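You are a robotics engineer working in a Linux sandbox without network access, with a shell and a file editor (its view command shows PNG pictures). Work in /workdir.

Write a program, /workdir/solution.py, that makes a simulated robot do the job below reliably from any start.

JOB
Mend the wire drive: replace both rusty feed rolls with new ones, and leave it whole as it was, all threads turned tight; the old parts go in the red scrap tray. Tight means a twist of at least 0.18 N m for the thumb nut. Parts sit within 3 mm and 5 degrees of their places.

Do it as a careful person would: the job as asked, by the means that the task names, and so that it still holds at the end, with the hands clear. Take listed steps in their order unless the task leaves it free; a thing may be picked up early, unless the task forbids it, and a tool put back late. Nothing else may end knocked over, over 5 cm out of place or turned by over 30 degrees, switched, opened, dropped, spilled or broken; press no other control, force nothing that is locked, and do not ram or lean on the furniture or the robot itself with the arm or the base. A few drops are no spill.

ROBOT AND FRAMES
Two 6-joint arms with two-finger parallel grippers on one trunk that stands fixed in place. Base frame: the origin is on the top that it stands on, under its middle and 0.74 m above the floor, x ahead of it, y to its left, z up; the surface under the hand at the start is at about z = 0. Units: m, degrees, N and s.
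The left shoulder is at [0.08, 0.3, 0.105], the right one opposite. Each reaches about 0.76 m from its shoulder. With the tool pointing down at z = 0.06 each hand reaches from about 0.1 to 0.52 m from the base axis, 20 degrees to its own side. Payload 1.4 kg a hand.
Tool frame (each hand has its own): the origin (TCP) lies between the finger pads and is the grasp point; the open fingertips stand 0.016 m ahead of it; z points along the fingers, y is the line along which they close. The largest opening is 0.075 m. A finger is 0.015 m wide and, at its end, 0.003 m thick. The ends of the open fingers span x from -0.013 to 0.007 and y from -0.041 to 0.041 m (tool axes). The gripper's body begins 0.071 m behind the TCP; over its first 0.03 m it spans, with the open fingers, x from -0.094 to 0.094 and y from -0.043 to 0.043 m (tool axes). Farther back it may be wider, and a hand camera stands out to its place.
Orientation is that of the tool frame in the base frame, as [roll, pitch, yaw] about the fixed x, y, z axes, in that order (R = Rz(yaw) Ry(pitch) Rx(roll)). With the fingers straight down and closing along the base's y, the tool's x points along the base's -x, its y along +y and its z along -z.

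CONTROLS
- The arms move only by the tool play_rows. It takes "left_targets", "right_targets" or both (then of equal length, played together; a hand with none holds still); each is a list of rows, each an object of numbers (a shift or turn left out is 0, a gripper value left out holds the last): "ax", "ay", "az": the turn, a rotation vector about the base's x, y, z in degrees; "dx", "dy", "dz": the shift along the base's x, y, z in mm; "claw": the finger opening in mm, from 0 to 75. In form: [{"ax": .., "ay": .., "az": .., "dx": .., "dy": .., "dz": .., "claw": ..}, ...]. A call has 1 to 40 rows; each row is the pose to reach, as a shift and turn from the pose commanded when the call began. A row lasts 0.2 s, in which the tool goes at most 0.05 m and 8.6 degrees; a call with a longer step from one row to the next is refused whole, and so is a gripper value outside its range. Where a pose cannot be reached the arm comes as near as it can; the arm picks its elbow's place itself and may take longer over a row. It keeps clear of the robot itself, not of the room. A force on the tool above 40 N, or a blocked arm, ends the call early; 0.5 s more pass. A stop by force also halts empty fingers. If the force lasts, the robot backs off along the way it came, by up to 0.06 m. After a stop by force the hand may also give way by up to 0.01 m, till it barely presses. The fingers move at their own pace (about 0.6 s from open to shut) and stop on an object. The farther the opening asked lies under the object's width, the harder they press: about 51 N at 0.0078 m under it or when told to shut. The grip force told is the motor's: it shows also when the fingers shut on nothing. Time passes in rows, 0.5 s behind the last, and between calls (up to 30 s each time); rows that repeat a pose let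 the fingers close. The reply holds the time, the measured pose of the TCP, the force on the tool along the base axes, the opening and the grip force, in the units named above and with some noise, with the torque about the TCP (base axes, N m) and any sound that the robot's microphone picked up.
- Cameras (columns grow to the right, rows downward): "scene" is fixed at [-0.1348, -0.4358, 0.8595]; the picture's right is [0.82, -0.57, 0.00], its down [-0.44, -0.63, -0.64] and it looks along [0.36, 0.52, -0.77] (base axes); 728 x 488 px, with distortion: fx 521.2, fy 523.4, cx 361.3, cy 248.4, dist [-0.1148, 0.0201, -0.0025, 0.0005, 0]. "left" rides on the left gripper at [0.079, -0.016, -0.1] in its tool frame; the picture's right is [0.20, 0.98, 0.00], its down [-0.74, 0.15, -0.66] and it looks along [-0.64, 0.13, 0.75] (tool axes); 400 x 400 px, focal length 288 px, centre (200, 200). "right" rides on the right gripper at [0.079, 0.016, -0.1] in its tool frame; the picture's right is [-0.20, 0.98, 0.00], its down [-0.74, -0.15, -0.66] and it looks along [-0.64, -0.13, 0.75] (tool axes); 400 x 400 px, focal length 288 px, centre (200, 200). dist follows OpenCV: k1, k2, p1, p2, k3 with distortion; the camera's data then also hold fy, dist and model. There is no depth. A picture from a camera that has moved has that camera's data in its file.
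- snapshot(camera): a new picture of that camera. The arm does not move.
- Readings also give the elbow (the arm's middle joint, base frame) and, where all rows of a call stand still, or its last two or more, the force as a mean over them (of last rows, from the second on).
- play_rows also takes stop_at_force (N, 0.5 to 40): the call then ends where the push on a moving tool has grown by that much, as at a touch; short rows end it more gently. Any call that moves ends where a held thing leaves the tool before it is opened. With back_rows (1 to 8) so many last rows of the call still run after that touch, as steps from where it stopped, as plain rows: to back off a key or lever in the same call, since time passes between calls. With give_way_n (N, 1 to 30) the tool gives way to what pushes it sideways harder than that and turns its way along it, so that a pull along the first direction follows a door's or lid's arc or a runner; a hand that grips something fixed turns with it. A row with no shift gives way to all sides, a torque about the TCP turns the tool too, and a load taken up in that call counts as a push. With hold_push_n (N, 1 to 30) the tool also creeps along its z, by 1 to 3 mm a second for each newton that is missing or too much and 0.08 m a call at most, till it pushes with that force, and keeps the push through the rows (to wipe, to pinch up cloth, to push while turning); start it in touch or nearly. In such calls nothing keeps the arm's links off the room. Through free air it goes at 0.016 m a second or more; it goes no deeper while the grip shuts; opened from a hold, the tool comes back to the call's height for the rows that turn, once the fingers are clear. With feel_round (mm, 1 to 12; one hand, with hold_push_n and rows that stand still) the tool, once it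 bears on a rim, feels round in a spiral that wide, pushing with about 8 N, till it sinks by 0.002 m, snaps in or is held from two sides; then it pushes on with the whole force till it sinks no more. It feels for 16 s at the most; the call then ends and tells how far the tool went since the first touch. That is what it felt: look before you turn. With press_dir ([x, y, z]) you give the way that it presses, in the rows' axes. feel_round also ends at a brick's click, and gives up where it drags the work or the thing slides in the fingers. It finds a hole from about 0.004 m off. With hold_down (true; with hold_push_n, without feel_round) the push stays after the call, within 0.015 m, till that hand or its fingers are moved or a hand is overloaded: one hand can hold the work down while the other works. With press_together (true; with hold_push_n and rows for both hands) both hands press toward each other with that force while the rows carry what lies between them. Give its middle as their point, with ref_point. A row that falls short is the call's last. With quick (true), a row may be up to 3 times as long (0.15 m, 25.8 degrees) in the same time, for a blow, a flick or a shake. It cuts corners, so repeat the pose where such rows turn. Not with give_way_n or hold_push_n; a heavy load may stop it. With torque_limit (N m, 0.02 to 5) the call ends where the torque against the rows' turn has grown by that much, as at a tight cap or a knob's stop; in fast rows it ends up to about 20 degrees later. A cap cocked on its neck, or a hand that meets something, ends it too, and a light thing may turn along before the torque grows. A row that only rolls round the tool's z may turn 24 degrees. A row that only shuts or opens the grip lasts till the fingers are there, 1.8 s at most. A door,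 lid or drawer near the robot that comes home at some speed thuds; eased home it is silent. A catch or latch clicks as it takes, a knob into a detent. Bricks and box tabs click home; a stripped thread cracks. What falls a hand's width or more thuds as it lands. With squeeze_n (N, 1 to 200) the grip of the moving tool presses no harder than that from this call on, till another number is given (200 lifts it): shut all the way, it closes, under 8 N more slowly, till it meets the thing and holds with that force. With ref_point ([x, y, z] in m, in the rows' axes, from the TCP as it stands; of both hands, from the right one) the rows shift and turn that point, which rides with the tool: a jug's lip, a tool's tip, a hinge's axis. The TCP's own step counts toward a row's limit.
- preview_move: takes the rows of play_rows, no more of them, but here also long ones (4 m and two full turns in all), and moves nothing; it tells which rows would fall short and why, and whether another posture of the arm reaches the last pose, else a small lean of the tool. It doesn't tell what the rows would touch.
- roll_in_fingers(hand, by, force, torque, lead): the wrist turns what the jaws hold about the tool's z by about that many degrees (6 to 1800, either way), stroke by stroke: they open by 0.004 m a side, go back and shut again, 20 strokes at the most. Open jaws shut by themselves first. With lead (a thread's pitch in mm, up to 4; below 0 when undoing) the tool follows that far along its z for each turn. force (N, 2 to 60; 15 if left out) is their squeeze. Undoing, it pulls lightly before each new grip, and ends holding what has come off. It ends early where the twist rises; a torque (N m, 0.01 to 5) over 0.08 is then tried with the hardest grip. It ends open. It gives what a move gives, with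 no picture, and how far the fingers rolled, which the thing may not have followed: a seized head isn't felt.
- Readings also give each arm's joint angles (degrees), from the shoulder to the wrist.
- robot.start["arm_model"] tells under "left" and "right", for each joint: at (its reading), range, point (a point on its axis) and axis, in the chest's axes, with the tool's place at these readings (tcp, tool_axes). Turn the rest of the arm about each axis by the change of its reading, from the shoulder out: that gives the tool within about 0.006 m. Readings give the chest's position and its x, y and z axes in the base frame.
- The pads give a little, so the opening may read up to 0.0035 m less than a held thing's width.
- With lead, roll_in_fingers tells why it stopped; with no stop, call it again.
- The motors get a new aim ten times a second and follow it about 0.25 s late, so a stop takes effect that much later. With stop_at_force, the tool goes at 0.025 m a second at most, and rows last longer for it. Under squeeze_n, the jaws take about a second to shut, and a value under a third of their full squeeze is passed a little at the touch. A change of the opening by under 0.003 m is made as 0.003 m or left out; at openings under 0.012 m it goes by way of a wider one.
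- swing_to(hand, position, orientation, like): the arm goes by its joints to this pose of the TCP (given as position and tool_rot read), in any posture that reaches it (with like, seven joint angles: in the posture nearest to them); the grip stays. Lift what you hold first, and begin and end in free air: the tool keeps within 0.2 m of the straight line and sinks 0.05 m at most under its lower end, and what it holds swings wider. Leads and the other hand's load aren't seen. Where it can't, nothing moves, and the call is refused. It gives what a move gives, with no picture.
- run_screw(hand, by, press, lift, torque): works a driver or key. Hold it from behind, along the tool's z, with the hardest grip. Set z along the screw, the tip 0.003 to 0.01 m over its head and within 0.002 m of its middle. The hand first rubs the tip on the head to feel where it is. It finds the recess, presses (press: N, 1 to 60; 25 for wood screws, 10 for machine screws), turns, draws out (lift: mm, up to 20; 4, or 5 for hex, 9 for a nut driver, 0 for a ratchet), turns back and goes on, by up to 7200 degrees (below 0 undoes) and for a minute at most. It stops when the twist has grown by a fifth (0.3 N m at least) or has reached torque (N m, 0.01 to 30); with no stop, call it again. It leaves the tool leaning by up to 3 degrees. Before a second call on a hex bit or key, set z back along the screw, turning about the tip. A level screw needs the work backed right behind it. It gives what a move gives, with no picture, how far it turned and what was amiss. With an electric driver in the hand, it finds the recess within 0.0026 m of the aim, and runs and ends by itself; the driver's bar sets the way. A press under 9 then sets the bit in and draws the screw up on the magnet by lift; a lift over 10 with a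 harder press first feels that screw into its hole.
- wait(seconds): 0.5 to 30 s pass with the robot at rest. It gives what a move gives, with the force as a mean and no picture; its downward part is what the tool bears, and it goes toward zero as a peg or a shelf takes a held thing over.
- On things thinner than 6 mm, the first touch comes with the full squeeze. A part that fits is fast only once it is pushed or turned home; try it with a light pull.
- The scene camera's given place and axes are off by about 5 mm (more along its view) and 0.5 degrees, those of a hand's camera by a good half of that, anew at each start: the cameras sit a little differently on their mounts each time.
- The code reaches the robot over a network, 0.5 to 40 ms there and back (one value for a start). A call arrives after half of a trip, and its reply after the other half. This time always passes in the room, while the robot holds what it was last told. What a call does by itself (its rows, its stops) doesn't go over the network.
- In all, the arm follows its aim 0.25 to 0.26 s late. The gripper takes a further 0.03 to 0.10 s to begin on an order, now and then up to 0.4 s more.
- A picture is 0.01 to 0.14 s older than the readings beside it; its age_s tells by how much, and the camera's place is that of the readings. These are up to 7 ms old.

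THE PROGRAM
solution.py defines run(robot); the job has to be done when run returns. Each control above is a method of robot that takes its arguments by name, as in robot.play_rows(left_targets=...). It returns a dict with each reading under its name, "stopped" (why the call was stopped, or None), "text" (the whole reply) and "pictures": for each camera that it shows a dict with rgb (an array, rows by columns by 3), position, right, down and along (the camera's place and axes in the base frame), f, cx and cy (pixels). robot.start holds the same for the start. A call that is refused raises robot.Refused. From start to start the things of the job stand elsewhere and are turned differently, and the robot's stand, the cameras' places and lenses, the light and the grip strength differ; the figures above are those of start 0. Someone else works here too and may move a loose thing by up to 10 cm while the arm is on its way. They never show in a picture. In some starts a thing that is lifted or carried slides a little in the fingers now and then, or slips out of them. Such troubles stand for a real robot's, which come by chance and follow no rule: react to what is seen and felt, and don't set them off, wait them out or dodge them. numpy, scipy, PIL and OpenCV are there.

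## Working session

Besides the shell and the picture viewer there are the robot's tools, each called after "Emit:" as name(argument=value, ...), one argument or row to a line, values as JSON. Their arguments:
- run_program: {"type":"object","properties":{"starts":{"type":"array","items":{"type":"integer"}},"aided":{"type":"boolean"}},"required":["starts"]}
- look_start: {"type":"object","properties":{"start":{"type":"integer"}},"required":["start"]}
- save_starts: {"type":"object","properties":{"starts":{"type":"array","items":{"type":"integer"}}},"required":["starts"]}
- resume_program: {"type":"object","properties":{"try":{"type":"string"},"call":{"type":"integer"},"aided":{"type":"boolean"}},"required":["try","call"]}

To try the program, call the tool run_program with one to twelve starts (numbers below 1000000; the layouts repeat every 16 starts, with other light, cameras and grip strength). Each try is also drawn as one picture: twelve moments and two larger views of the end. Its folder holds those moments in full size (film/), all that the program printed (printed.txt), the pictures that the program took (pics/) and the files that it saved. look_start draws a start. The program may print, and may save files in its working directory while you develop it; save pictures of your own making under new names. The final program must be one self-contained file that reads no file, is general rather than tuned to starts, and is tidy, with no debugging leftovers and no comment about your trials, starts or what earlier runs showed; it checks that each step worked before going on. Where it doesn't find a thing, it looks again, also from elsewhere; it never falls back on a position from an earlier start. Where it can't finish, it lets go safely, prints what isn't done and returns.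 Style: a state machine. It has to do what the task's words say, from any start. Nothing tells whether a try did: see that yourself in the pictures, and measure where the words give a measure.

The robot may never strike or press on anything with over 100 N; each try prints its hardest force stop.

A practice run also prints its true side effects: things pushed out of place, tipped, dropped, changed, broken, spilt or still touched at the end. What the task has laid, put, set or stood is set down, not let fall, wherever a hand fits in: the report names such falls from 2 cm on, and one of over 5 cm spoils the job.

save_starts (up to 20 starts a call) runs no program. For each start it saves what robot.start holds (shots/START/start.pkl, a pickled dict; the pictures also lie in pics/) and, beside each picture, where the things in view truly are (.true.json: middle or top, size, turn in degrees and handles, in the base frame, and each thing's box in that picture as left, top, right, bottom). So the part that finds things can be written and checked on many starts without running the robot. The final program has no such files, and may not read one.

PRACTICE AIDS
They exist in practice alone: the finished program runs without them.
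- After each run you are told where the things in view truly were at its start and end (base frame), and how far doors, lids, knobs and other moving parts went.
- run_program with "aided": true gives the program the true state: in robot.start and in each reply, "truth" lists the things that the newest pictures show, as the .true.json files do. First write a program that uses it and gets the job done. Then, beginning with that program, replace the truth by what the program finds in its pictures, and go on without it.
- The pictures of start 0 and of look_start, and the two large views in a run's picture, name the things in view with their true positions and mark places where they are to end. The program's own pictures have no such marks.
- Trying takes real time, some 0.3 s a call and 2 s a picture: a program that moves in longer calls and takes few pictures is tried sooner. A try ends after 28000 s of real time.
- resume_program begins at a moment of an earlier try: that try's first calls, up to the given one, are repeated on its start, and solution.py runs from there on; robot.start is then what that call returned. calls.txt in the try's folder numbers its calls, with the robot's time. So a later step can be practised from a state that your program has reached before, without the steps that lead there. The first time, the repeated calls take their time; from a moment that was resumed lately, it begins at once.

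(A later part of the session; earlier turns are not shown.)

Emit:
run_program(
  starts=[32,33,34,35,36,38,40,41,42,44,45,46],
  aided=true,
)

```text
start 32: the program ran to its end; ended at 1532 s after 1231 calls; force stops 0; side effects: none; picture: runs/024_start32/film.png
truly, at the start (base frame, m): new feed roll middle [0.147, -0.223, 0.006], turned -41.0 degrees; new feed roll middle [0.163, -0.049, 0.006], turned 6.0 degrees; roll guard middle [0.238, 0.0, 0.111], turned -90.0 degrees; scrap top [0.32, 0.3, 0.004], turned -90.0 degrees; red scrap tray middle [0.32, 0.3, 0.015], turned -90.0 degrees; peg board middle [0.25, -0.27, 0.01], turned -90.0 degrees; leaflet middle [0.625, 0.11, 0.133], turned -100.0 degrees
truly, at the end (base frame, m): new feed roll middle [0.254, 0.033, 0.096], turned 40.0 degrees; new feed roll middle [0.254, -0.033, 0.096], turned -62.0 degrees; thumb nut middle [0.254, 0.033, 0.11], turned 42.0 degrees; thumb nut middle [0.254, -0.033, 0.11], turned 41.0 degrees; roll guard middle [0.26, 0.52, 0.033], turned -7.0 degrees; rusty feed roll middle [0.318, 0.332, 0.01], turned -80.0 degrees; rusty feed roll middle [0.319, 0.27, 0.01], turned 30.0 degrees; scrap top [0.32, 0.3, 0.004], turned -90.0 degrees; red scrap tray middle [0.32, 0.3, 0.015], turned -90.0 degrees; peg board middle [0.25, -0.27, 0.01], turned -90.0 degrees
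GUARD_ON: the guard does not click home
GUARD_ON: the guard does not go down on its seat
GUARD_ON: the guard does not click home
GUARD_ON: the guard does not click home
GUARD_ON: the guard does not click home
GUARD_ON: the guard does not click home
GUARD_ON: the guard does not click home
GUARD_ON: the guard does not click home
not done

start 33: the program ran to its end; ended at 1592 s after 1361 calls; force stops 0; side effects: none; picture: runs/024_start33/film.png
truly, at the start (base frame, m): new feed roll middle [0.433, -0.29, 0.006], turned 124.0 degrees; new feed roll middle [0.286, -0.463, 0.006], turned -33.0 degrees; roll guard middle [0.288, -0.05, 0.111], turned -90.0 degrees; scrap top [0.37, 0.25, 0.004], turned -90.0 degrees; red scrap tray middle [0.37, 0.25, 0.015], turned -90.0 degrees; peg board middle [0.3, -0.32, 0.01], turned -90.0 degrees; leaflet middle [0.67, -0.036, 0.133], turned -96.0 degrees
truly, at the end (base frame, m): new feed roll middle [0.304, -0.017, 0.096], turned -168.0 degrees; new feed roll middle [0.304, -0.083, 0.096], turned 66.0 degrees; thumb nut middle [0.304, -0.017, 0.11], turned -80.0 degrees; thumb nut middle [0.304, -0.083, 0.11], turned 32.0 degrees; roll guard middle [0.229, -0.516, 0.033], turned -176.0 degrees; rusty feed roll middle [0.371, 0.28, 0.01], turned -50.0 degrees; rusty feed roll middle [0.368, 0.219, 0.01], turned 20.0 degrees; scrap top [0.37, 0.25, 0.004], turned -90.0 degrees; peg board middle [0.3, -0.32, 0.01], turned -90.0 degrees; red scrap tray middle [0.37, 0.25, 0.015], turned -90.0 degrees
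GUARD_OFF: the spot for the guard is not free
GUARD_ON: the guard does not click home
GUARD_ON: the guard does not click home
GUARD_ON: the guard does not click home
GUARD_ON: the guard does not click home
GUARD_ON: the guard does not click home
GUARD_ON: the guard does not click home
GUARD_ON: the guard does not click home
GUARD_ON: the guard does not click home
not done

start 34: the program ran to its end; ended at 1598 s after 1252 calls; force stops 0; side effects: none; picture: runs/024_start34/film.png
truly, at the start (base frame, m): new feed roll middle [0.278, -0.081, 0.013], turned -5.0 degrees; new feed roll middle [0.101, 0.072, 0.006], turned 56.0 degrees; roll guard middle [0.188, 0.05, 0.111], turned -90.0 degrees; rusty feed roll middle [0.204, 0.083, 0.096], turned -90.0 degrees; rusty feed roll middle [0.204, 0.017, 0.096], turned -90.0 degrees; scrap top [0.27, 0.35, 0.004], turned -90.0 degrees; red scrap tray middle [0.27, 0.35, 0.015], turned -90.0 degrees; peg board middle [0.278, -0.174, 0.01], turned -67.0 degrees; leaflet middle [0.554, 0.157, 0.133], turned -88.0 degrees
truly, at the end (base frame, m): new feed roll middle [0.204, 0.083, 0.096], turned -109.0 degrees; new feed roll middle [0.204, 0.017, 0.096], turned 144.0 degrees; thumb nut middle [0.204, 0.083, 0.11], turned 37.0 degrees; thumb nut middle [0.204, 0.017, 0.11], turned 26.0 degrees; roll guard middle [0.31, -0.434, 0.033], turned -154.0 degrees; rusty feed roll middle [0.269, 0.38, 0.01], turned 60.0 degrees; rusty feed roll middle [0.269, 0.32, 0.01], turned 20.0 degrees; scrap top [0.27, 0.35, 0.004], turned -90.0 degrees; red scrap tray middle [0.27, 0.35, 0.015], turned -90.0 degrees; peg board middle [0.279, -0.174, 0.01], turned -68.0 degrees
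ROLL_ON: the fingers do not get down beside the new roll
GUARD_ON: the guard does not click home
GUARD_ON: the guard does not click home
GUARD_ON: the guard does not click home
GUARD_ON: the guard does not click home
GUARD_ON: the guard does not click home
GUARD_ON: the guard does not click home
GUARD_ON: the guard does not click home
GUARD_ON: the guard does not click home
not done

start 35: the program ran to its end; ended at 1441 s after 1242 calls; force stops 0; side effects: none; picture: runs/024_start35/film.png
truly, at the start (base frame, m): new feed roll middle [0.427, -0.239, 0.006], turned 134.0 degrees; new feed roll middle [0.227, -0.132, 0.006], turned -162.0 degrees; roll guard middle [0.288, 0.0, 0.111], turned -90.0 degrees; rusty feed roll middle [0.304, 0.033, 0.096], turned -90.0 degrees; rusty feed roll middle [0.304, -0.033, 0.096], turned -90.0 degrees; scrap top [0.37, 0.3, 0.004], turned -90.0 degrees; red scrap tray middle [0.37, 0.3, 0.015], turned -90.0 degrees; peg board middle [0.3, -0.27, 0.01], turned -90.0 degrees; leaflet middle [0.628, 0.013, 0.133], turned -105.0 degrees
truly, at the end (base frame, m): new feed roll middle [0.304, 0.033, 0.096], turned -154.0 degrees; new feed roll middle [0.304, -0.033, 0.096], turned 1.0 degrees; thumb nut middle [0.304, 0.033, 0.11], turned 31.0 degrees; thumb nut middle [0.304, -0.033, 0.11], turned 33.0 degrees; roll guard middle [0.272, 0.528, 0.033], turned -3.0 degrees; rusty feed roll middle [0.372, 0.33, 0.01], turned -9.0 degrees; rusty feed roll middle [0.375, 0.27, 0.01], turned -19.0 degrees; scrap top [0.37, 0.3, 0.004], turned -90.0 degrees; red scrap tray middle [0.37, 0.3, 0.015], turned -90.0 degrees; peg board middle [0.3, -0.27, 0.01], turned -90.0 degrees
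GUARD_ON: the guard does not click home
GUARD_ON: the guard does not click home
GUARD_ON: the guard does not click home
GUARD_ON: the guard does not click home
GUARD_ON: the guard does not click home
GUARD_ON: the guard does not click home
GUARD_ON: the guard does not click home
GUARD_ON: the guard does not click home
not done

start 36: the program ran to its end; ended at 1253 s after 815 calls; force stops 1, the hardest at 40 N; side effects: none; picture: runs/024_start36/film.png
truly, at the start (base frame, m): new feed roll middle [0.213, -0.101, 0.006], turned 35.0 degrees; new feed roll middle [0.172, -0.007, 0.006], turned 85.0 degrees; roll guard middle [0.238, 0.05, 0.111], turned -90.0 degrees; rusty feed roll middle [0.254, 0.083, 0.096], turned -90.0 degrees; rusty feed roll middle [0.254, 0.017, 0.096], turned -90.0 degrees; scrap top [0.32, 0.35, 0.004], turned -90.0 degrees; red scrap tray middle [0.32, 0.35, 0.015], turned -90.0 degrees; peg board middle [0.25, -0.22, 0.01], turned -90.0 degrees; leaflet middle [0.55, -0.02, 0.133], turned -99.0 degrees
truly, at the end (base frame, m): new feed roll middle [0.254, 0.083, 0.096], turned 12.0 degrees; new feed roll middle [0.254, 0.017, 0.096], turned -138.0 degrees; thumb nut middle [0.254, 0.083, 0.11], turned 42.0 degrees; thumb nut middle [0.254, 0.017, 0.11], turned -9.0 degrees; roll guard middle [0.27, 0.472, 0.025], turned -5.0 degrees; rusty feed roll middle [0.318, 0.382, 0.01], turned -12.0 degrees; rusty feed roll middle [0.318, 0.32, 0.01], turned 33.0 degrees; scrap top [0.32, 0.35, 0.004], turned -90.0 degrees; red scrap tray middle [0.32, 0.35, 0.015], turned -90.0 degrees; peg board middle [0.25, -0.22, 0.01], turned -90.0 degrees
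ROLL_ON: stopped in row 17 (left hand): the force on the tool passed its limit at 40 N (the readings are from after the stop); the commanded pose is now the measured one
GUARD_ON: the guard does not click home
GUARD_ON: the guard is not where it was
GUARD_ON: the guard is not where it was
GUARD_ON: the guard is not where it was
GUARD_ON: the guard is not where it was
GUARD_ON: the guard can't be made out
GUARD_ON: the guard can't be made out
GUARD_ON: the guard can't be made out
not done

start 38: the program ran to its end; ended at 1121 s after 780 calls; force stops 0; side effects: none; picture: runs/024_start38/film.png
truly, at the start (base frame, m): new feed roll middle [0.21, -0.126, 0.006], turned -48.0 degrees; new feed roll middle [0.46, -0.191, 0.006], turned -32.0 degrees; roll guard middle [0.288, -0.1, 0.111], turned -90.0 degrees; scrap top [0.37, 0.2, 0.004], turned -90.0 degrees; red scrap tray middle [0.37, 0.2, 0.015], turned -90.0 degrees; peg board middle [0.3, -0.37, 0.01], turned -90.0 degrees; leaflet middle [0.671, -0.204, 0.133], turned -86.0 degrees
truly, at the end (base frame, m): roll guard middle [0.288, -0.1, 0.111], turned -90.0 degrees; rusty feed roll middle [0.371, 0.171, 0.01], turned -82.0 degrees; rusty feed roll middle [0.371, 0.23, 0.01], turned -80.0 degrees; scrap top [0.37, 0.2, 0.004], turned -90.0 degrees; peg board middle [0.3, -0.37, 0.01], turned -90.0 degrees; red scrap tray middle [0.37, 0.2, 0.015], turned -90.0 degrees
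ROLL_ON: the right hand does not get to its place
done: both rolls are replaced, both nuts tight, the guard clicked home, the old rolls in the tray

start 40: the program ran to its end; ended at 1088 s after 798 calls; force stops 0; side effects: none; picture: runs/024_start40/film.png
truly, at the start (base frame, m): new feed roll middle [0.297, -0.144, 0.006], turned -52.0 degrees; new feed roll middle [0.086, -0.119, 0.006], turned 172.0 degrees; roll guard middle [0.188, 0.0, 0.111], turned -90.0 degrees; scrap top [0.27, 0.3, 0.004], turned -90.0 degrees; red scrap tray middle [0.27, 0.3, 0.015], turned -90.0 degrees; peg board middle [0.2, -0.27, 0.01], turned -90.0 degrees; leaflet middle [0.552, 0.015, 0.133], turned -94.0 degrees
truly, at the end (base frame, m): roll guard middle [0.188, 0.0, 0.111], turned -90.0 degrees; rusty feed roll middle [0.268, 0.272, 0.01], turned -80.0 degrees; rusty feed roll middle [0.27, 0.329, 0.01], turned 71.0 degrees; scrap top [0.27, 0.3, 0.004], turned -90.0 degrees; red scrap tray middle [0.27, 0.3, 0.015], turned -90.0 degrees; peg board middle [0.2, -0.27, 0.01], turned -90.0 degrees
ROLL_ON: stopped in row 8 (left hand): the held thing left the tool; the commanded pose is now the measured one
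ROLL_ON: the fingers do not get down beside the new roll
ROLL_ON: the new roll is not where it was
GUARD_ON: the guard does not click home
done: both rolls are replaced, both nuts tight, the guard clicked home, the old rolls in the tray

start 41: the program ran to its end; ended at 1197 s after 896 calls; force stops 1, the hardest at 40 N; side effects: none; picture: runs/024_start41/film.png
truly, at the start (base frame, m): new feed roll middle [0.363, -0.272, 0.006], turned 119.0 degrees; new feed roll middle [0.242, -0.208, 0.018], turned 42.0 degrees; roll guard middle [0.288, -0.05, 0.111], turned -90.0 degrees; scrap top [0.37, 0.25, 0.004], turned -90.0 degrees; red scrap tray middle [0.37, 0.25, 0.015], turned -90.0 degrees; peg board middle [0.189, -0.23, 0.01], turned -124.0 degrees; leaflet middle [0.642, -0.156, 0.133], turned -87.0 degrees
truly, at the end (base frame, m): roll guard middle [0.288, -0.05, 0.111], turned -90.0 degrees; rusty feed roll middle [0.375, 0.22, 0.01], turned -10.0 degrees; rusty feed roll middle [0.368, 0.28, 0.01], turned -100.0 degrees; scrap top [0.37, 0.25, 0.004], turned -90.0 degrees; red scrap tray middle [0.37, 0.25, 0.015], turned -90.0 degrees; peg board middle [0.185, -0.235, 0.01], turned -124.0 degrees
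NUT_OFF: stopped in row 1 (right hand): the force on the tool passed its limit at 40 N (the readings are from after the stop); the commanded pose is now the measured one
GUARD_ON: the guard does not go down on its seat
done: both rolls are replaced, both nuts tight, the guard clicked home, the old rolls in the tray

start 42: the program ran to its end; ended at 469 s after 321 calls; force stops 0; side effects: none; picture: runs/024_start42/film.png
truly, at the start (base frame, m): new feed roll middle [0.183, -0.173, 0.006], turned -104.0 degrees; new feed roll middle [0.427, -0.313, 0.006], turned 27.0 degrees; roll guard middle [0.288, -0.1, 0.111], turned -90.0 degrees; scrap top [0.37, 0.2, 0.004], turned -90.0 degrees; red scrap tray middle [0.37, 0.2, 0.015], turned -90.0 degrees; peg board middle [0.3, -0.37, 0.01], turned -90.0 degrees; leaflet middle [0.617, -0.047, 0.133], turned -93.0 degrees
truly, at the end (base frame, m): new feed roll middle [0.183, -0.173, 0.006], turned -104.0 degrees; new feed roll middle [0.427, -0.313, 0.006], turned 27.0 degrees; thumb nut middle [0.146, -0.025, 0.009], turned -166.0 degrees; thumb nut middle [0.297, -0.514, 0.009], turned 91.0 degrees; roll guard middle [0.174, -0.478, 0.033], turned -76.0 degrees; rusty feed roll middle [0.31, 0.46, 0.006], turned 13.0 degrees; peg board middle [0.3, -0.37, 0.01], turned -90.0 degrees; red scrap tray middle [0.37, 0.2, 0.015], turned -90.0 degrees
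SCRAP_ROLL: the left arm can't follow that way
RECOVER: the left arm can't follow that way
RECOVER: the left arm can't follow that way
RECOVER: the left arm can't follow that way
RECOVER: the left arm can't follow that way
RECOVER: the left arm can't follow that way
RECOVER: the left arm can't follow that way
RECOVER: the left arm can't follow that way
RECOVER: the left arm can't follow that way
not done

start 44: the program ran to its end; ended at 939 s after 656 calls; force stops 0; side effects: none; picture: runs/024_start44/film.png
truly, at the start (base frame, m): new feed roll middle [0.221, -0.29, 0.006], turned 75.0 degrees; new feed roll middle [0.285, -0.234, 0.006], turned 87.0 degrees; roll guard middle [0.288, -0.1, 0.111], turned -90.0 degrees; scrap top [0.37, 0.2, 0.004], turned -90.0 degrees; red scrap tray middle [0.37, 0.2, 0.015], turned -90.0 degrees; peg board middle [0.3, -0.37, 0.01], turned -90.0 degrees; leaflet middle [0.656, -0.046, 0.133], turned -91.0 degrees
truly, at the end (base frame, m): roll guard middle [0.288, -0.1, 0.111], turned -90.0 degrees; rusty feed roll middle [0.37, 0.169, 0.01], turned -73.0 degrees; rusty feed roll middle [0.371, 0.231, 0.01], turned -79.0 degrees; scrap top [0.37, 0.2, 0.004], turned -90.0 degrees; peg board middle [0.3, -0.37, 0.01], turned -90.0 degrees; red scrap tray middle [0.37, 0.2, 0.015], turned -90.0 degrees
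INSPECT: the scrap is not as it was left
done: both rolls are replaced, both nuts tight, the guard clicked home, the old rolls in the tray

start 45: the program ran to its end; ended at 918 s after 643 calls; force stops 0; side effects: none; picture: runs/024_start45/film.png
truly, at the start (base frame, m): new feed roll middle [0.357, -0.3, 0.018], turned -49.0 degrees; new feed roll middle [0.393, -0.416, 0.006], turned -117.0 degrees; roll guard middle [0.288, -0.1, 0.111], turned -90.0 degrees; scrap top [0.37, 0.2, 0.004], turned -90.0 degrees; peg board middle [0.322, -0.291, 0.01], turned -130.0 degrees; red scrap tray middle [0.37, 0.2, 0.015], turned -90.0 degrees; leaflet middle [0.629, -0.021, 0.133], turned -88.0 degrees
truly, at the end (base frame, m): roll guard middle [0.288, -0.1, 0.111], turned -90.0 degrees; rusty feed roll middle [0.369, 0.232, 0.01], turned -60.0 degrees; rusty feed roll middle [0.37, 0.17, 0.01], turned -60.0 degrees; scrap top [0.37, 0.2, 0.004], turned -90.0 degrees; peg board middle [0.325, -0.293, 0.01], turned -130.0 degrees; red scrap tray middle [0.37, 0.2, 0.015], turned -90.0 degrees
done: both rolls are replaced, both nuts tight, the guard clicked home, the old rolls in the tray

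start 46: the program ran to its end; ended at 1500 s after 1177 calls; force stops 0; side effects: none; picture: runs/024_start46/film.png
truly, at the start (base frame, m): new feed roll middle [0.185, -0.064, 0.006], turned -102.0 degrees; new feed roll middle [0.335, -0.149, 0.006], turned 142.0 degrees; roll guard middle [0.288, 0.0, 0.111], turned -90.0 degrees; scrap top [0.37, 0.3, 0.004], turned -90.0 degrees; red scrap tray middle [0.37, 0.3, 0.015], turned -90.0 degrees; peg board middle [0.3, -0.27, 0.01], turned -90.0 degrees; leaflet middle [0.622, -0.102, 0.133], turned -83.0 degrees
truly, at the end (base frame, m): new feed roll middle [0.304, 0.033, 0.096], turned -179.0 degrees; new feed roll middle [0.304, -0.033, 0.096], turned 118.0 degrees; thumb nut middle [0.304, 0.033, 0.11], turned 32.0 degrees; thumb nut middle [0.304, -0.033, 0.11], turned 29.0 degrees; roll guard middle [0.259, 0.519, 0.033], turned -5.0 degrees; rusty feed roll middle [0.369, 0.331, 0.01], turned -70.0 degrees; rusty feed roll middle [0.37, 0.269, 0.01], turned -19.0 degrees; scrap top [0.37, 0.3, 0.004], turned -90.0 degrees; red scrap tray middle [0.37, 0.3, 0.015], turned -90.0 degrees; peg board middle [0.3, -0.27, 0.01], turned -90.0 degrees
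GUARD_ON: the guard does not click home
GUARD_ON: the guard does not go down on its seat
GUARD_ON: the guard does not click home
GUARD_ON: the guard does not click home
GUARD_ON: the guard does not click home
GUARD_ON: the guard does not click home
GUARD_ON: the guard does not click home
GUARD_ON: the guard does not click home
not done
```

```bash
cd /workdir; grep -h "snapped" runs/024_start*/notes.txt; for s in 32 35; do n=$(grep -m1 "does not click" runs/024_start$s/notes.txt | cut -d' ' -f1 | tr -d '#'); echo "== $s $n"; grep -B1 "TROUBLE GUARD" runs/024_start$s/notes.txt | grep left | head -3;  awk -v n=$n '{k=substr($1,2)+0} k>n-20 && k<=n && (k%2==n%2)' runs/024_start$s/moves.txt | sed 's/rows to \[[^]]*\]//' | cut -c1-170; done
```

```text
#772 snapped at lag [-1.  -1.1 42.7] [-8.3, 2.6, 26.8]
#790 snapped at lag [-0.5 -1.3 29.1] [-2.5, 2.0, 16.3]
#888 snapped at lag [-0.6 -1.3 20.5] [-0.3, 2.3, 12.1]
#634 snapped at lag [-0.4 -0.1 36.9] [-2.8, 3.5, 22.8]
#635 snapped at lag [-1.4 -1.  37.2] [-5.2, 2.0, 24.4]
== 32 675
#658 left [-1.2  0.9  1. ]
#810 left [-0.7  0.5  0.9]
#893 left [-0.6  1.6  0.9]
#657 l 1  | p [236.3   5.6 146.3] j [ 60.7  12.1  85.3  73.5 106.2  59.9] w 49.2 F [1.2, -3.8, 6.0] M [0.2, 0.12, 0.02]
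#659 l 1  | p [236.7   6.  146.3] j [ 60.6  12.   85.5  73.3 106.2  59.9] w 49.2 F [0.6, -3.6, 6.5] M [0.29, 0.16, 0.04]
#661 l 1  | p [236.2   6.3 146. ] j [ 60.7  11.3  86.3  72.6 106.2  59.8] w 49.2 F [0.7, -3.3, 8.8] M [0.35, 0.27, 0.01]
#663 l 1  | p [236.1   6.7 146.1] j [ 60.7  10.6  87.2  71.8 106.2  59.8] w 49.2 F [1.0, -3.4, 11.1] M [0.58, 0.3, 0.04]
#665 l 1  | p [235.8   7.  146.5] j [ 60.8  10.1  87.9  71.2 106.3  59.8] w 49.2 F [1.0, -3.8, 13.8] M [0.94, 0.19, 0.22]
#667 l 1  | p [235.8   6.3 145.2] j [ 60.9   9.8  88.6  70.3 106.6  59.7] w 49.2 F [0.0, -0.9, 15.3] M [0.91, 0.29, 0.12]
#669 l 1  | p [236.6   6.5 144.4] j [ 60.9   9.1  89.7  69.2 106.8  59.7] w 49.4 F [-1.9, -2.0, 16.8] M [1.24, 0.23, 0.3]
#671 l 1  | p [236.7   6.5 143.9] j [ 61.    8.5  90.5  68.3 106.9  59.7] w 49.6 F [-2.1, -4.6, 21.2] M [1.44, 0.18, 0.29]
#673 l 1  | p [236.7   6.5 143.5] j [ 61.2   8.1  91.1  67.7 107.3  59.8] w 49.6 F [-2.5, -3.9, 23.1] M [1.64, 0.16, 0.41]
#675 l 1  | p [236.1   6.5 142.5] j [ 61.3   8.   91.5  67.5 107.6  60. ] w 49.6 F [-2.1, -4.2, 25.7] M [1.63, 0.33, 0.46]
== 35 662
#644 left [-1.   0.8  0.8]
#722 left [-0.2  0.5  0.5]
#798 left [-0.6  1.   0.5]
#646 l 1  | p [275.3 -23.4 161.7] j [ 58.9  13.5  81.6  65.6 108.1  55.8] w 49.2 F [1.1, -4.1, 5.8] M [0.45, 0.17, 0.01]
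#648 l 1  | p [274.6 -22.6 161.6] j [ 58.9  12.7  82.7  64.7 108.2  55.8] w 49.2 F [0.3, -2.8, 7.6] M [0.53, 0.32, 0.05]
#650 l 1  | p [274.7 -21.9 162. ] j [ 58.9  12.   83.7  63.9 108.2  55.8] w 49.2 F [1.5, -4.9, 12.2] M [0.92, 0.32, 0.17]
#652 l 1  | p [274.1 -21.5 162.5] j [ 59.   11.4  84.5  63.1 108.4  55.8] w 49.2 F [-0.3, -1.7, 11.9] M [1.1, 0.36, 0.16]
#654 l 1  | p [273.5 -21.4 162.5] j [ 59.2  11.   85.1  62.6 108.6  55.8] w 49.2 F [-1.0, -1.3, 15.3] M [1.06, 0.55, 0.12]
#656 l 1  | p [273.4 -21.3 162.4] j [ 59.3  10.1  86.4  61.4 109.   55.8] w 49.2 F [-2.4, -1.9, 17.1] M [1.46, 0.43, 0.24]
#658 l 1  | p [273.6 -22.3 161. ] j [ 59.5  10.2  86.7  60.9 109.3  55.8] w 49.2 F [-2.9, 0.3, 17.6] M [1.43, 0.56, 0.18]
#660 l 1  | p [273.6 -21.9 161. ] j [ 59.5   9.5  87.6  60.  109.3  55.8] w 49.5 F [-2.5, -1.6, 19.1] M [1.79, 0.5, 0.35]
#662 l 1  | p [274.  -22.6 160. ] j [ 59.6   9.4  88.1  59.4 109.6  55.8] w 49.5 F [-3.1, -2.0, 21.3] M [1.93, 0.56, 0.42]
```

```bash
cd /workdir && cat > dev/ctx.sh <<'EOF'
#!/bin/bash
# ctx.sh RUN from to [m] : notes (and moves) between two call numbers
d=/workdir/runs/$1; (awk -v a=$2 -v b=$3 '{k=substr($1,2)+0} k>=a && k<=b' $d/notes.txt | grep -v "${5:-zzzz}"; [ "$4" = m ] && awk -v a=$2 -v b=$3 '{k=substr($1,2)+0} k>=a && k<=b' $d/moves.txt | sed 's/ rows to / /; s/ M \[.*//') | sort -s -t'#' -k2,2n | sed 's/  */ /g; s/\[ /[/g' | cut -c1-170
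EOF
chmod +x dev/ctx.sh; grep -h TROUBLE runs/024_start{36,41,42,40,38,34,44}/notes.txt | grep -v "click home" | cut -c1-70 | tr '\n' ';'; echo; n=$(grep -m1 TROUBLE runs/024_start42/notes.txt | cut -d' ' -f1 | tr -d '#'); dev/ctx.sh 024_start42 $((n-14)) $((n+2)) m
```

```text
#344 TROUBLE ROLL_ON stopped in row 17 (left hand): the force on the t;#698 TROUBLE GUARD_ON the guard is not where it was;#716 TROUBLE GUARD_ON the guard is not where it was;#753 TROUBLE GUARD_ON the guard is not where it was;#780 TROUBLE GUARD_ON the guard is not where it was;#798 TROUBLE GUARD_ON the guard can't be made out;#804 TROUBLE GUARD_ON the guard can't be made out;#810 TROUBLE GUARD_ON the guard can't be made out;#85 TROUBLE NUT_OFF stopped in row 1 (right hand): the force on the to;#827 TROUBLE GUARD_ON the guard does not go down on its seat;#285 TROUBLE SCRAP_ROLL the left arm can't follow that way;#288 TROUBLE RECOVER the left arm can't follow that way;#291 TROUBLE RECOVER the left arm can't follow that way;#293 TROUBLE RECOVER the left arm can't follow that way;#295 TROUBLE RECOVER the left arm can't follow that way;#297 TROUBLE RECOVER the left arm can't follow that way;#300 TROUBLE RECOVER the left arm can't follow that way;#302 TROUBLE RECOVER the left arm can't follow that way;#304 TROUBLE RECOVER the left arm can't follow that way;#313 TROUBLE ROLL_ON stopped in row 8 (left hand): the held thing left;#333 TROUBLE ROLL_ON the fingers do not get down beside the new roll;#389 TROUBLE ROLL_ON the new roll is not where it was;#372 TROUBLE ROLL_ON the right hand does not get to its place;#369 TROUBLE ROLL_ON the fingers do not get down beside the new roll;#641 TROUBLE INSPECT the scrap is not as it was left;
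#271 l 1 [-1. 0.6 -4.6 0.4 0.3 -0. ] | p [311.4 -122.8 130. ] j [59.1 49.9 31.3 79.9 86.4 -12.1] w 54.1 F [-5.2, 9.6, -4.8]
#272 drive 0.72 292 jump [-3.2 1.1 -2.9 -0.3 -0.9 0.1]
#272 locate new roll 0.75 53 at [447.3 -323.8 0.5] tilt 0 err [20.3 -10.8 -5.5] t0
#272 hover error [-1.7 1.2 -2.4] 0.780053438992208
#273 l 1 [-1.8 1.5 -3.8 0.7 0.6 -0. ] | p [309.1 -122.6 125.8] j [59.2 50.6 30.8 80.7 86. -12.3] w 54.1 F [7.0, -11.8, 5.2]
#274 l 1 [0.5 0.8 0. -0.2 -0.1 0.2] | p [309.6 -120.9 122. ] j [59. 49.3 34.3 78.7 85.9 -12.1] w 54.1 F [-6.7, 9.4, -4.1]
#275 l 1 [0.1 -0.7 4.6 -0.2 -0.3 0.1] | p [310. -122. 132.6] j [59.1 50.4 29.7 81.3 85.9 -12.1] w 54.1 F [-2.0, 2.7, -0.4]
#276 l 1 [-0.3 0.4 -4. 0.3 0.2 -0. ] | p [309.4 -121.6 122.7] j [59.1 49.6 33.7 79. 85.9 -12.1] w 54.1 F [4.2, -5.2, 2.0]
#277 l 1 [0.3 -0.1 4.1 -0.1 -0.2 0. ] | p [309. -121.7 132.1] j [59.3 50. 30.6 80.9 86.3 -12.1] w 54.1 F [5.9, -8.8, 3.6]
#278 l 1 [0.5 0.1 -3.6 0.2 0.3 0.1] | p [310.1 -121. 125.9] j [59.1 50.2 31.7 80.3 86.2 -12.1] w 54.1 F [-1.9, 2.4, -2.4]
#279 drive 0.70 300 jump [0.3 -0.1 0.2 -0. 0.1 0. ]
#279 locate new roll 0.75 52 at [446.9 -323.7 0.8] tilt 0 err [19.9 -10.7 -5.2] t0
#279 hover error [-0.2 -0.9 2.1] 0.3107431896433775
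#280 down lag [0.5 0.9 -5.9]
#280 l 2 [0.4 -0.6 -15.2 -0.1 0. 0. ] | p [310.7 -121.5 106.8] j [59. 48. 40.3 74.3 86.2 -12.1] w 54.1 F [4.4, -9.8, 3.4]
#281 l 1 [-0.4 -0.7 4.7 -0.5 -0.2 -0.1] | p [310.2 -122.3 110.6] j [59.1 47.9 39.5 74.7 86.2 -12.1] w 54.1 F [-0.2, 0.2, -1.1]
#282 l 1 [-0. 0. 1.6 -0.3 -0.1 -0. ] | p [310.5 -123.1 115.1] j [59.1 47.5 39.3 74.7 86.2 -12.1] w 54.1 F [1.7, -2.4, 1.0]
#283 l 1 [-0.3 0.7 -2.1 0.2 0.3 0. ] | p [310. -122.8 113.7] j [59. 47.6 39.4 74.7 85.8 -12.1] w 54.1 F [-1.5, 3.6, -2.5]
#284 l 1 [0. 0. 0. -0. -0. -0. 0.] | p [309.8 -122.5 115.2] j [59.1 47.3 39.8 74.5 85.9 -12. ] w 38.4 F [-0.2, -2.0, 1.1]
#285 TROUBLE SCRAP_ROLL the left arm can't follow that way
#285 STATE RECOVER t=430 cpu=36
#285 l 2 [0. 0. 0. 0. 0. 0.] | p [309.8 -122.5 115.2] j [59.1 47.3 39.8 74.5 85.9 -12. ] w 38.4 F [-0.2, -1.0, 0.6]
#286 l 1 [-0.3 -0.2 2.7 -0.3 -0.1 0.1] | p [310.4 -122.5 115.9] j [58.9 47.4 39.4 74.7 85.5 -12. ] w 38.4 F [7.2, -11.3, 4.0]
#287 l 3 [0. 0. 0. 0. -0. -0. 0.] | p [309.8 -122.3 115.3] j [59. 47.2 39.8 74.5 85.6 -12. ] w 38.4 F [1.9, -3.0, 1.2]
```

```bash
cd /workdir && dev/ctx.sh 024_start36 340 349 m; echo; dev/ctx.sh 024_start41 78 88 m locate; echo; dev/ctx.sh 024_start36 676 698 - "lower\|locate [^g]" | head -40
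```

```text
#340 l 1 [0.2 -0.8 5.5 -0.3 -0.2 0. ] | p [255.4 83.7 109. ] j [49.5 3.9 103.2 64.5 83.4 -38.9] w 38.1 F [-0.3, 1.0, -2.2]
#341 l 1 [0. 0. 0. 0. -0. 0. 54.] | p [255.3 83.8 109.2] j [49.5 3.8 103.3 64.4 83.4 -38.8] w 53.9 F [1.4, -1.6, 0.8]
#342 l 3 [0. -0. 24.5 -0. -0. 0. ] | p [254.6 85. 132.5] j [49.5 3.7 98.1 70. 83.4 -38.9] w 53.9 F [-0.6, 1.2, -2.3]
#343 drive 0.75 397 jump [0.3 0.4 -0.4 -0. -0. -0.2]
#343 locate new roll 0.84 64 at [168.7 -16.8 0.4] tilt 0 err [-3.3 -9.8 -5.6] t0
#343 STATE ROLL_ON t=519 cpu=45
#343 grip for new roll 5.6786382842773 ('left', -15, 90)
#344 TXT ['stopped in row 17 (left hand): the force on the tool passed its limit at 40 N (the readings are from after the stop); the commanded pose is now the measured on
#344 TROUBLE ROLL_ON stopped in row 17 (left hand): the force on the tool passed its limit at 40 N (the readings are from after the stop); the commanded pose is now the m
#344 STATE RECOVER t=524 cpu=46
#344 l 17 [-85.4 -98.6 -76.7 24.2 -11.2 -46. 75. ] | p [169.9 -14.5 97.9] j [83.4 25.3 84.1 78.7 103.8 -51.6] w 75.0 F [-0.1, -0.1, 0.7]
#345 l 1 [-0. 0. 0. 0. -0. -0.] | p [169.9 -14.5 97.8] j [83.4 25.3 84.1 78.7 103.7 -51.6] w 75.0 F [-0.6, -0.4, 1.3]
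#346 l 1 [0. 0. 0. 0. -0. -0. 75.] | p [169.9 -14.5 97.8] j [83.4 25.3 84.1 78.7 103.7 -51.6] w 75.0 F [0.7, -0.4, 0.2]
#347 l 5 [0. -0. 40. -0.5 -0.1 -0.2] | p [170.2 -14.4 133.8] j [83.4 24.7 76.7 86.3 103.8 -51.7] w 75.0 F [0.6, 0.2, 0.2]
#348 locate new roll 0.83 97 at [171.1 -12.1 3.5] tilt 0 err [-0.9 -5.1 -2.5] t0
#348 locate peg board 0.63 30 at [250.3 -237.8 7.7] tilt 1 err [0.3 -17.8 -2.3] t0
#348 STATE ROLL_ON t=527 cpu=46
#348 grip for new roll 6.678850071311366 ('right', -15, 30)
#349 l 27 [87.7 511.9 86.8 40.6 36.3 -169.5] | p [257.8 497.7 223.6] j [-44.5 -3. 84.4 78.7 91.2 1.4] w 75.0 F [2.3, 0.5, -0.9]

#78 r 1 [-0.6 0.1 0. 0.3 -0.3 0.1] | p [307.2 -19.4 135.7] j [50. 33.5 58.5 86.9 90.8 -8.9] w 43.0 F [-4.4, -4.9, -3.7]
#79 r 1 [-0.2 0.3 2.7 0.3 -0.2 0.1] | p [306.3 -18.9 137.4] j [50.2 33.2 58.4 87. 90.8 -9.1] w 43.0 F [0.4, 0.2, -0.8]
#80 drive 0.67 304 jump [-0. -0.9 0.8 0.3 0.1 0.2]
#80 hover error [-0.1 0.5 2.8] 1.8007905061684537
#81 down lag [-0.2 -0.1 4.4]
#81 r 2 [-0.8 0.7 -15.7 -1.4 1.6 0.2] | p [305.9 -18.5 127.7] j [50. 34. 59.7 86. 90.2 -9.4] w 43.0 F [-6.5, -5.8, -3.1]
#82 r 1 [0.2 0.1 -3.5 -0.6 0.3 -0.2] | p [304.7 -18.2 122.4] j [50.3 34.4 60.3 85.7 90.5 -9.3] w 43.0 F [-6.7, -7.5, -4.9]
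#83 r 1 [1.2 -0.2 0. 0. 0. -0.4] | p [307.3 -17.7 122.3] j [50. 35.3 59. 86.4 90.3 -9.1] w 43.0 F [5.8, 8.4, 3.6]
#84 r 1 [-0.9 -0.5 0.9 0.1 -0.2 0.1] | p [306.5 -18.3 120.2] j [50.1 35.1 59.9 85.8 90.4 -9.1] w 43.0 F [3.4, 3.4, 1.8]
#85 TXT ['stopped in row 1 (right hand): the force on the tool passed its limit at 40 N (the readings are from after the stop); the commanded pose is now the measured one
#85 TROUBLE NUT_OFF stopped in row 1 (right hand): the force on the tool passed its limit at 40 N (the readings are from after the stop); the commanded pose is now the me
#85 STATE RECOVER t=184 cpu=23
#85 r 1 [0. 0. 0. 0. -0. 0. 0.] | p [306. -18.5 122.3] j [50.3 34.7 59.9 85.9 90.8 -9.2] w 32.5 F [2.3, 1.9, 1.8]
#86 r 1 [0. 0. 0. -0. 0. -0.] | p [306. -18.5 122.3] j [50.3 34.7 59.9 85.9 90.8 -9.2] w 32.5 F [2.7, 2.4, 2.2]
#87 r 1 [0. 0. 0. -0. -0. -0. 46.5] | p [306.2 -18.8 122.5] j [50.2 34.7 59.9 85.9 90.8 -9.2] w 46.5 F [0.1, 0.9, -0.9]
#88 r 4 [-1.3 -1.6 38.1 4.2 -3.7 0.1] | p [305.3 -19.4 157. ] j [50.3 30.2 58.1 87. 90.8 -9.4] w 46.5 F [1.5, 2.0, 1.3]

#676 pull from z 144.5 rose 5.1 lag [0.5 -0.3 0.8] 0.0496
#678 grip 0.80 230 [0.2 -0.3 -0.8 -2.1 3.4 0.5]
#678 drive 0.72 220 jump [0.1 0.2 -0.4 0. 0. -0. ]
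#678 STATE PUT_ASIDE t=963 cpu=72
#678 park guard [240. 540. 0.] 88.05622732561238 1.743237703710997
#680 grip 0.82 251 [-0.2 0.2 0.1 0.2 0. 0.1]
#686 set down at [240.9 540.1 1.7]
#690 locate guard 0.84 367 at [239.3 540.2 32.4] tilt 2 err [-3.7 -0.8 -0.6] t0
#690 STATE GUARD_ON t=979 cpu=74
#690 grip for guard 1.0775538130628024 ('left', 20, 0)
#692 locate guard 0.85 330 at [239.7 540.1 31.8] tilt 2 err [-3.3 -0.9 -1.2] t0
#698 locate guard 0.13 44 at [263.5 505.4 30. ] tilt 1 err [-7.5 33.4 5. ] t58
#698 TROUBLE GUARD_ON the guard is not where it was
#698 STATE RECOVER t=985 cpu=74
```

```bash
cd /workdir && dev/ctx.sh 024_start36 691 698 m "locate"; python3 dev/pic.py 024_start36 4 300 692 698 $(grep snapshot runs/024_start36/calls.txt | awk '$1>698 {print $1}' | head -6 | tr '\n' ' ')
```

```text
#691 l 4 [-2.1 -1.6 19.4 -1.8 3.2 0.2 75. ] | p [242.5 538.9 116.4] j [-49.6 -1.9 108.1 56.9 104.6 38.2] w 75.0 F [-2.1, -1.7, -1.4]
#693 l 1 [0. 0. 0. 0. 0. 0. 64.] | p [242.3 539. 116.4] j [-49.7 -1.9 108.1 56.9 104.6 38.2] w 63.9 F [-0.8, -0.8, -0.7]
#694 l 2 [0.4 -0.1 -25.6 -0.1 0. -0.4] | p [243.5 540.2 92.6] j [-49.6 -1. 112.7 51.6 104.6 38. ] w 63.9 F [0.2, 1.0, 2.1]
#695 l 1 [-0.6 -1.3 -3.2 -0.2 0.5 -0.2] | p [241.8 538.6 89.7] j [-49.7 -1. 113.4 51.2 104.6 37.8] w 63.9 F [0.6, 1.4, 1.4]
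#696 l 1 [0.7 -0. 0. 0. 0.3 0. ] | p [243.2 537.7 88.1] j [-49.2 -0.7 113.3 51.3 105. 37.8] w 63.9 F [-2.4, -1.5, -1.4]
#697 l 1 [-0.4 0.7 0. 0. -0.1 0.3] | p [242.3 538.5 88.1] j [-49.4 -0.7 113.3 51.2 104.9 37.8] w 63.9 F [-1.3, -0.3, -0.5]
#698 TROUBLE GUARD_ON the guard is not where it was
#698 STATE RECOVER t=985 cpu=74
```

View /workdir/dev/m.png

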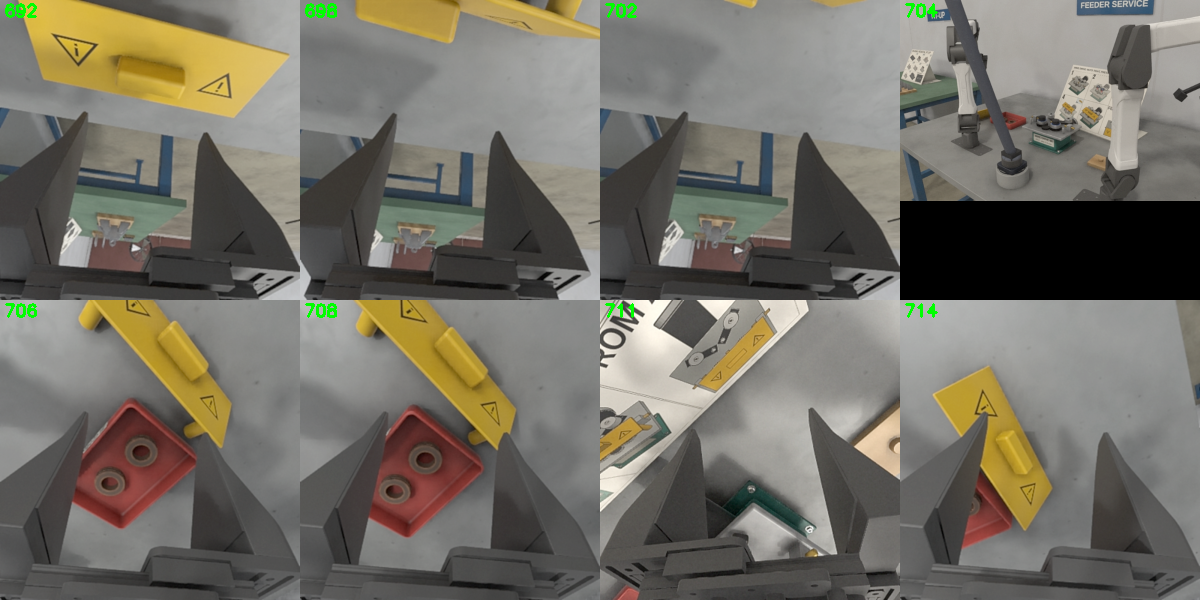

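```bash
cd /workdir && dev/ctx.sh 024_start40 308 336 m "locate [^n]" | cut -c1-150; dev/ctx.sh 024_start40 384 396 - "locate [^n]" | cut -c1-120
```

```text
#308 locate new roll 0.79 159 at [89.5 -126.6 8.2] tilt 1 err [3.5 -7.6 2.2] t0
#308 hover error [-1. -0.7 0.1] 0.29978248950444086
#309 down lag [0.6 -0.2 2.4]
#309 l 2 [-0.5 -0.7 -15. -0.2 -0. 0. ] | p [99.1 -107. 25. ] j [84.7 35.5 79.9 57.6 85. -20.7] w 54.1 F [-1.1, -1.9, 1.4]
#310 l 1 [-0.5 0.1 -1.9 0.2 -0. 0. ] | p [98.3 -106.3 22.6] j [84.7 35.5 80.5 57.1 85. -20.6] w 54.1 F [-0.5, 2.6, 0.6]
#311 l 1 [0. 0. 0. -0. 0. 0. 0.] | p [98.3 -106.1 22.2] j [84.7 35.7 80.2 57.4 85. -20.6] w 38.7 F [-0.2, -0.3, 0.5]
#312 l 2 [0. 0. 0. 0. -0. -0.] | p [98.3 -106.1 22.2] j [84.7 35.7 80.2 57.4 85. -20.6] w 38.7 F [-0.1, -0.6, 0.5]
#313 TXT ['stopped in row 8 (left hand): the held thing left the tool; the commanded pose is now the measured one']
#313 TROUBLE ROLL_ON stopped in row 8 (left hand): the held thing left the tool; the commanded pose is now the measured one
#313 STATE RECOVER t=480 cpu=38
#313 l 8 [0. -0.2 29.9 -0. -0. 0. ] | p [98.1 -105.9 46.1] j [84.8 35.2 75.5 63.1 85. -20.7] w 0.0 F [-0.5, -1.5, 0.1]
#314 l 1 [-0. -0. 0. 0. -0. 0.] | p [98.1 -105.9 46.2] j [84.8 35.1 75.5 63.1 85. -20.7] w 0.0 F [0.0, 0.2, 0.6]
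#315 l 3 [0. 0. 0. 0. -0. 0. 0.] | p [98.1 -105.9 46.2] j [84.8 35.1 75.5 63.1 85. -20.7] w 0.0 F [-0.8, -0.2, 0.0]
#316 l 1 [0. 0. 0. 0. 0. 0. 14.] | p [97.7 -106. 46.2] j [84.8 35.1 75.5 63.1 85. -20.6] w 14.1 F [0.3, 1.4, -0.1]
#317 l 5 [0. -0.3 40. -0. -0. 0. ] | p [98. -105.9 83.4] j [84.8 35.1 67.2 71.8 85. -20.7] w 14.1 F [0.3, 2.6, -2.1]
#318 locate new roll 0.84 137 at [89.3 -125.2 7.4] tilt 0 err [3.3 -6.2 1.4] t0
#318 STATE ROLL_ON t=484 cpu=38
#318 grip for new roll 3.2764702497404135 ('left', 10, 170)
#319 l 4 [0.2 0.2 -21. -0.5 -0.4 2.9 75. ] | p [97. -107. 65.6] j [84.9 34.7 71.9 66.8 85.5 -18.1] w 74.6 F [1.2, -4.3, 1.7]
#320 locate new roll 0.82 147 at [89.3 -125.8 7.7] tilt 0 err [3.3 -6.8 1.7] t0
#321 l 1 [0. 0. -0. 0. 0. -0. 54.] | p [96.9 -106.8 65. ] j [84.9 34.6 72.2 66.5 85.5 -17.8] w 53.8 F [0.0, -1.6, 1.3]
#322 l 2 [-0.1 -0.4 -24.6 -0.1 0.1 0. ] | p [97.8 -106.8 41.9] j [84.7 34.6 77.4 60.7 85.3 -17.9] w 53.8 F [0.1, -6.7, 1.8]
#323 l 1 [0.3 0.6 -3.4 0.6 -0.1 -0. ] | p [97.2 -106.6 40.1] j [84.8 35.1 77. 61.1 85.5 -17.8] w 53.8 F [0.0, 0.7, 0.3]
#324 l 1 [0.8 0.4 -1.9 0.1 -0.1 -0. ] | p [97.4 -107. 39.4] j [84.8 35.1 77.2 60.8 85.5 -17.8] w 53.8 F [-0.4, -1.5, 1.4]
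#325 l 1 [0.7 0.7 0. 0.2 -0.1 -0.1] | p [98. -104.6 37.1] j [84.7 35.2 77.5 60.9 85.5 -18.2] w 53.8 F [-1.3, 4.9, -0.8]
#326 l 1 [0.2 -1.2 0. -0.2 -0. 0.3] | p [97.9 -106. 37.5] j [84.7 35.4 77.2 60.9 85.5 -17.9] w 53.8 F [0.0, 1.2, 0.1]
#327 locate new roll 0.80 159 at [90.4 -126.3 8. ] tilt 1 err [4.4 -7.3 2. ] t0
#327 hover error [1.4 -0.6 0.6] 0.35009005998104187
#328 l 1 [1.1 -0.5 0.2 -0.2 0. 0. ] | p [98.9 -107.5 36.5] j [84.7 35.4 77.3 60.4 85.6 -18.1] w 53.8 F [0.7, -7.9, 0.4]
#329 l 1 [0.3 0.7 0. 0.1 0.1 0. ] | p [99. -106.3 35. ] j [84.6 35.5 77.6 60.3 85.5 -18.1] w 53.8 F [0.1, -6.2, 2.0]
#330 l 1 [0.2 -0.2 2.4 -0.1 0. 0. ] | p [98.7 -105. 34.9] j [84.6 35.5 77.7 60.5 85.5 -18. ] w 53.8 F [-0.5, 0.8, -1.5]
#331 l 1 [0.5 -1.3 2.6 -0.4 -0. 0. ] | p [99.6 -106.8 38.6] j [84.5 35.5 76.7 61.2 85.5 -18.1] w 53.8 F [-0.9, 0.6, -1.0]
#332 locate new roll 0.80 159 at [90.8 -125.9 7.8] tilt 1 err [4.8 -6.9 1.8] t0
#332 hover error [0.1 0.6 -0.7] 0.15046245183861898
#333 down lag [0.1 -1.9 6.6]
#333 TROUBLE ROLL_ON the fingers do not get down beside the new roll
#333 STATE RECOVER t=497 cpu=40
#333 l 2 [0.4 0.5 -15.6 -0. -0.1 -0. ] | p [99.8 -108. 28.9] j [84.5 35.6 78.9 58.4 85.5 -18.1] w 53.8 F [-0.3, -3.7, 1.9]
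#334 l 1 [0.1 -1.9 6.5 -0.4 -0. -0. ] | p [99.5 -109. 31.5] j [84.6 35.6 78.3 58.9 85.6 -18.2] w 53.8 F [2.1, -9.1, 0.9]
#335 l 1 [0. 0. 0. 0. 0. 0. 67.8] | p [100.9 -109.3 31.1] j [84.4 35.6 78.3 58.8 85.5 -18.2] w 67.8 F [0.3, 1.4, 0.0]
#336 l 5 [0. -0.3 39.9 -0. -0. 0. ] | p [101.8 -108.5 67.3] j [84.3 35.2 70.7 67.4 85.5 -18.4] w 67.8 F [-0.4, 2.2, -2.3]
#385 drive 0.71 127 jump [-2.1 -4.7 -2.6 0.7 -0.2 -0.4]
#385 locate new roll 0.84 141 at [303.9 -143.1 3.7] tilt 0 err [6.9 0.9 -2.3] t0
#389 locate new roll 0.81 159 at [302.6 -141.5 4.4] tilt 0 err [5.6 2.5 -1.6] t0
#389 TROUBLE ROLL_ON the new roll is not where it was
#389 STATE RECOVER t=575 cpu=51
#393 drive 0.66 134 jump [0.4 -1. -0.5 0.1 0.1 -0.1]
#393 locate new roll 0.83 150 at [304.2 -142.9 3.8] tilt 0 err [7.2 1.1 -2.2] t0
#393 STATE ROLL_ON t=579 cpu=52
#393 grip for new roll 5.367188513318828 ('right', -15, 180)
#396 locate new roll 0.82 128 at [301.4 -149.4 0.5] tilt 0 err [4.4 -5.4 -5.5] t0
```

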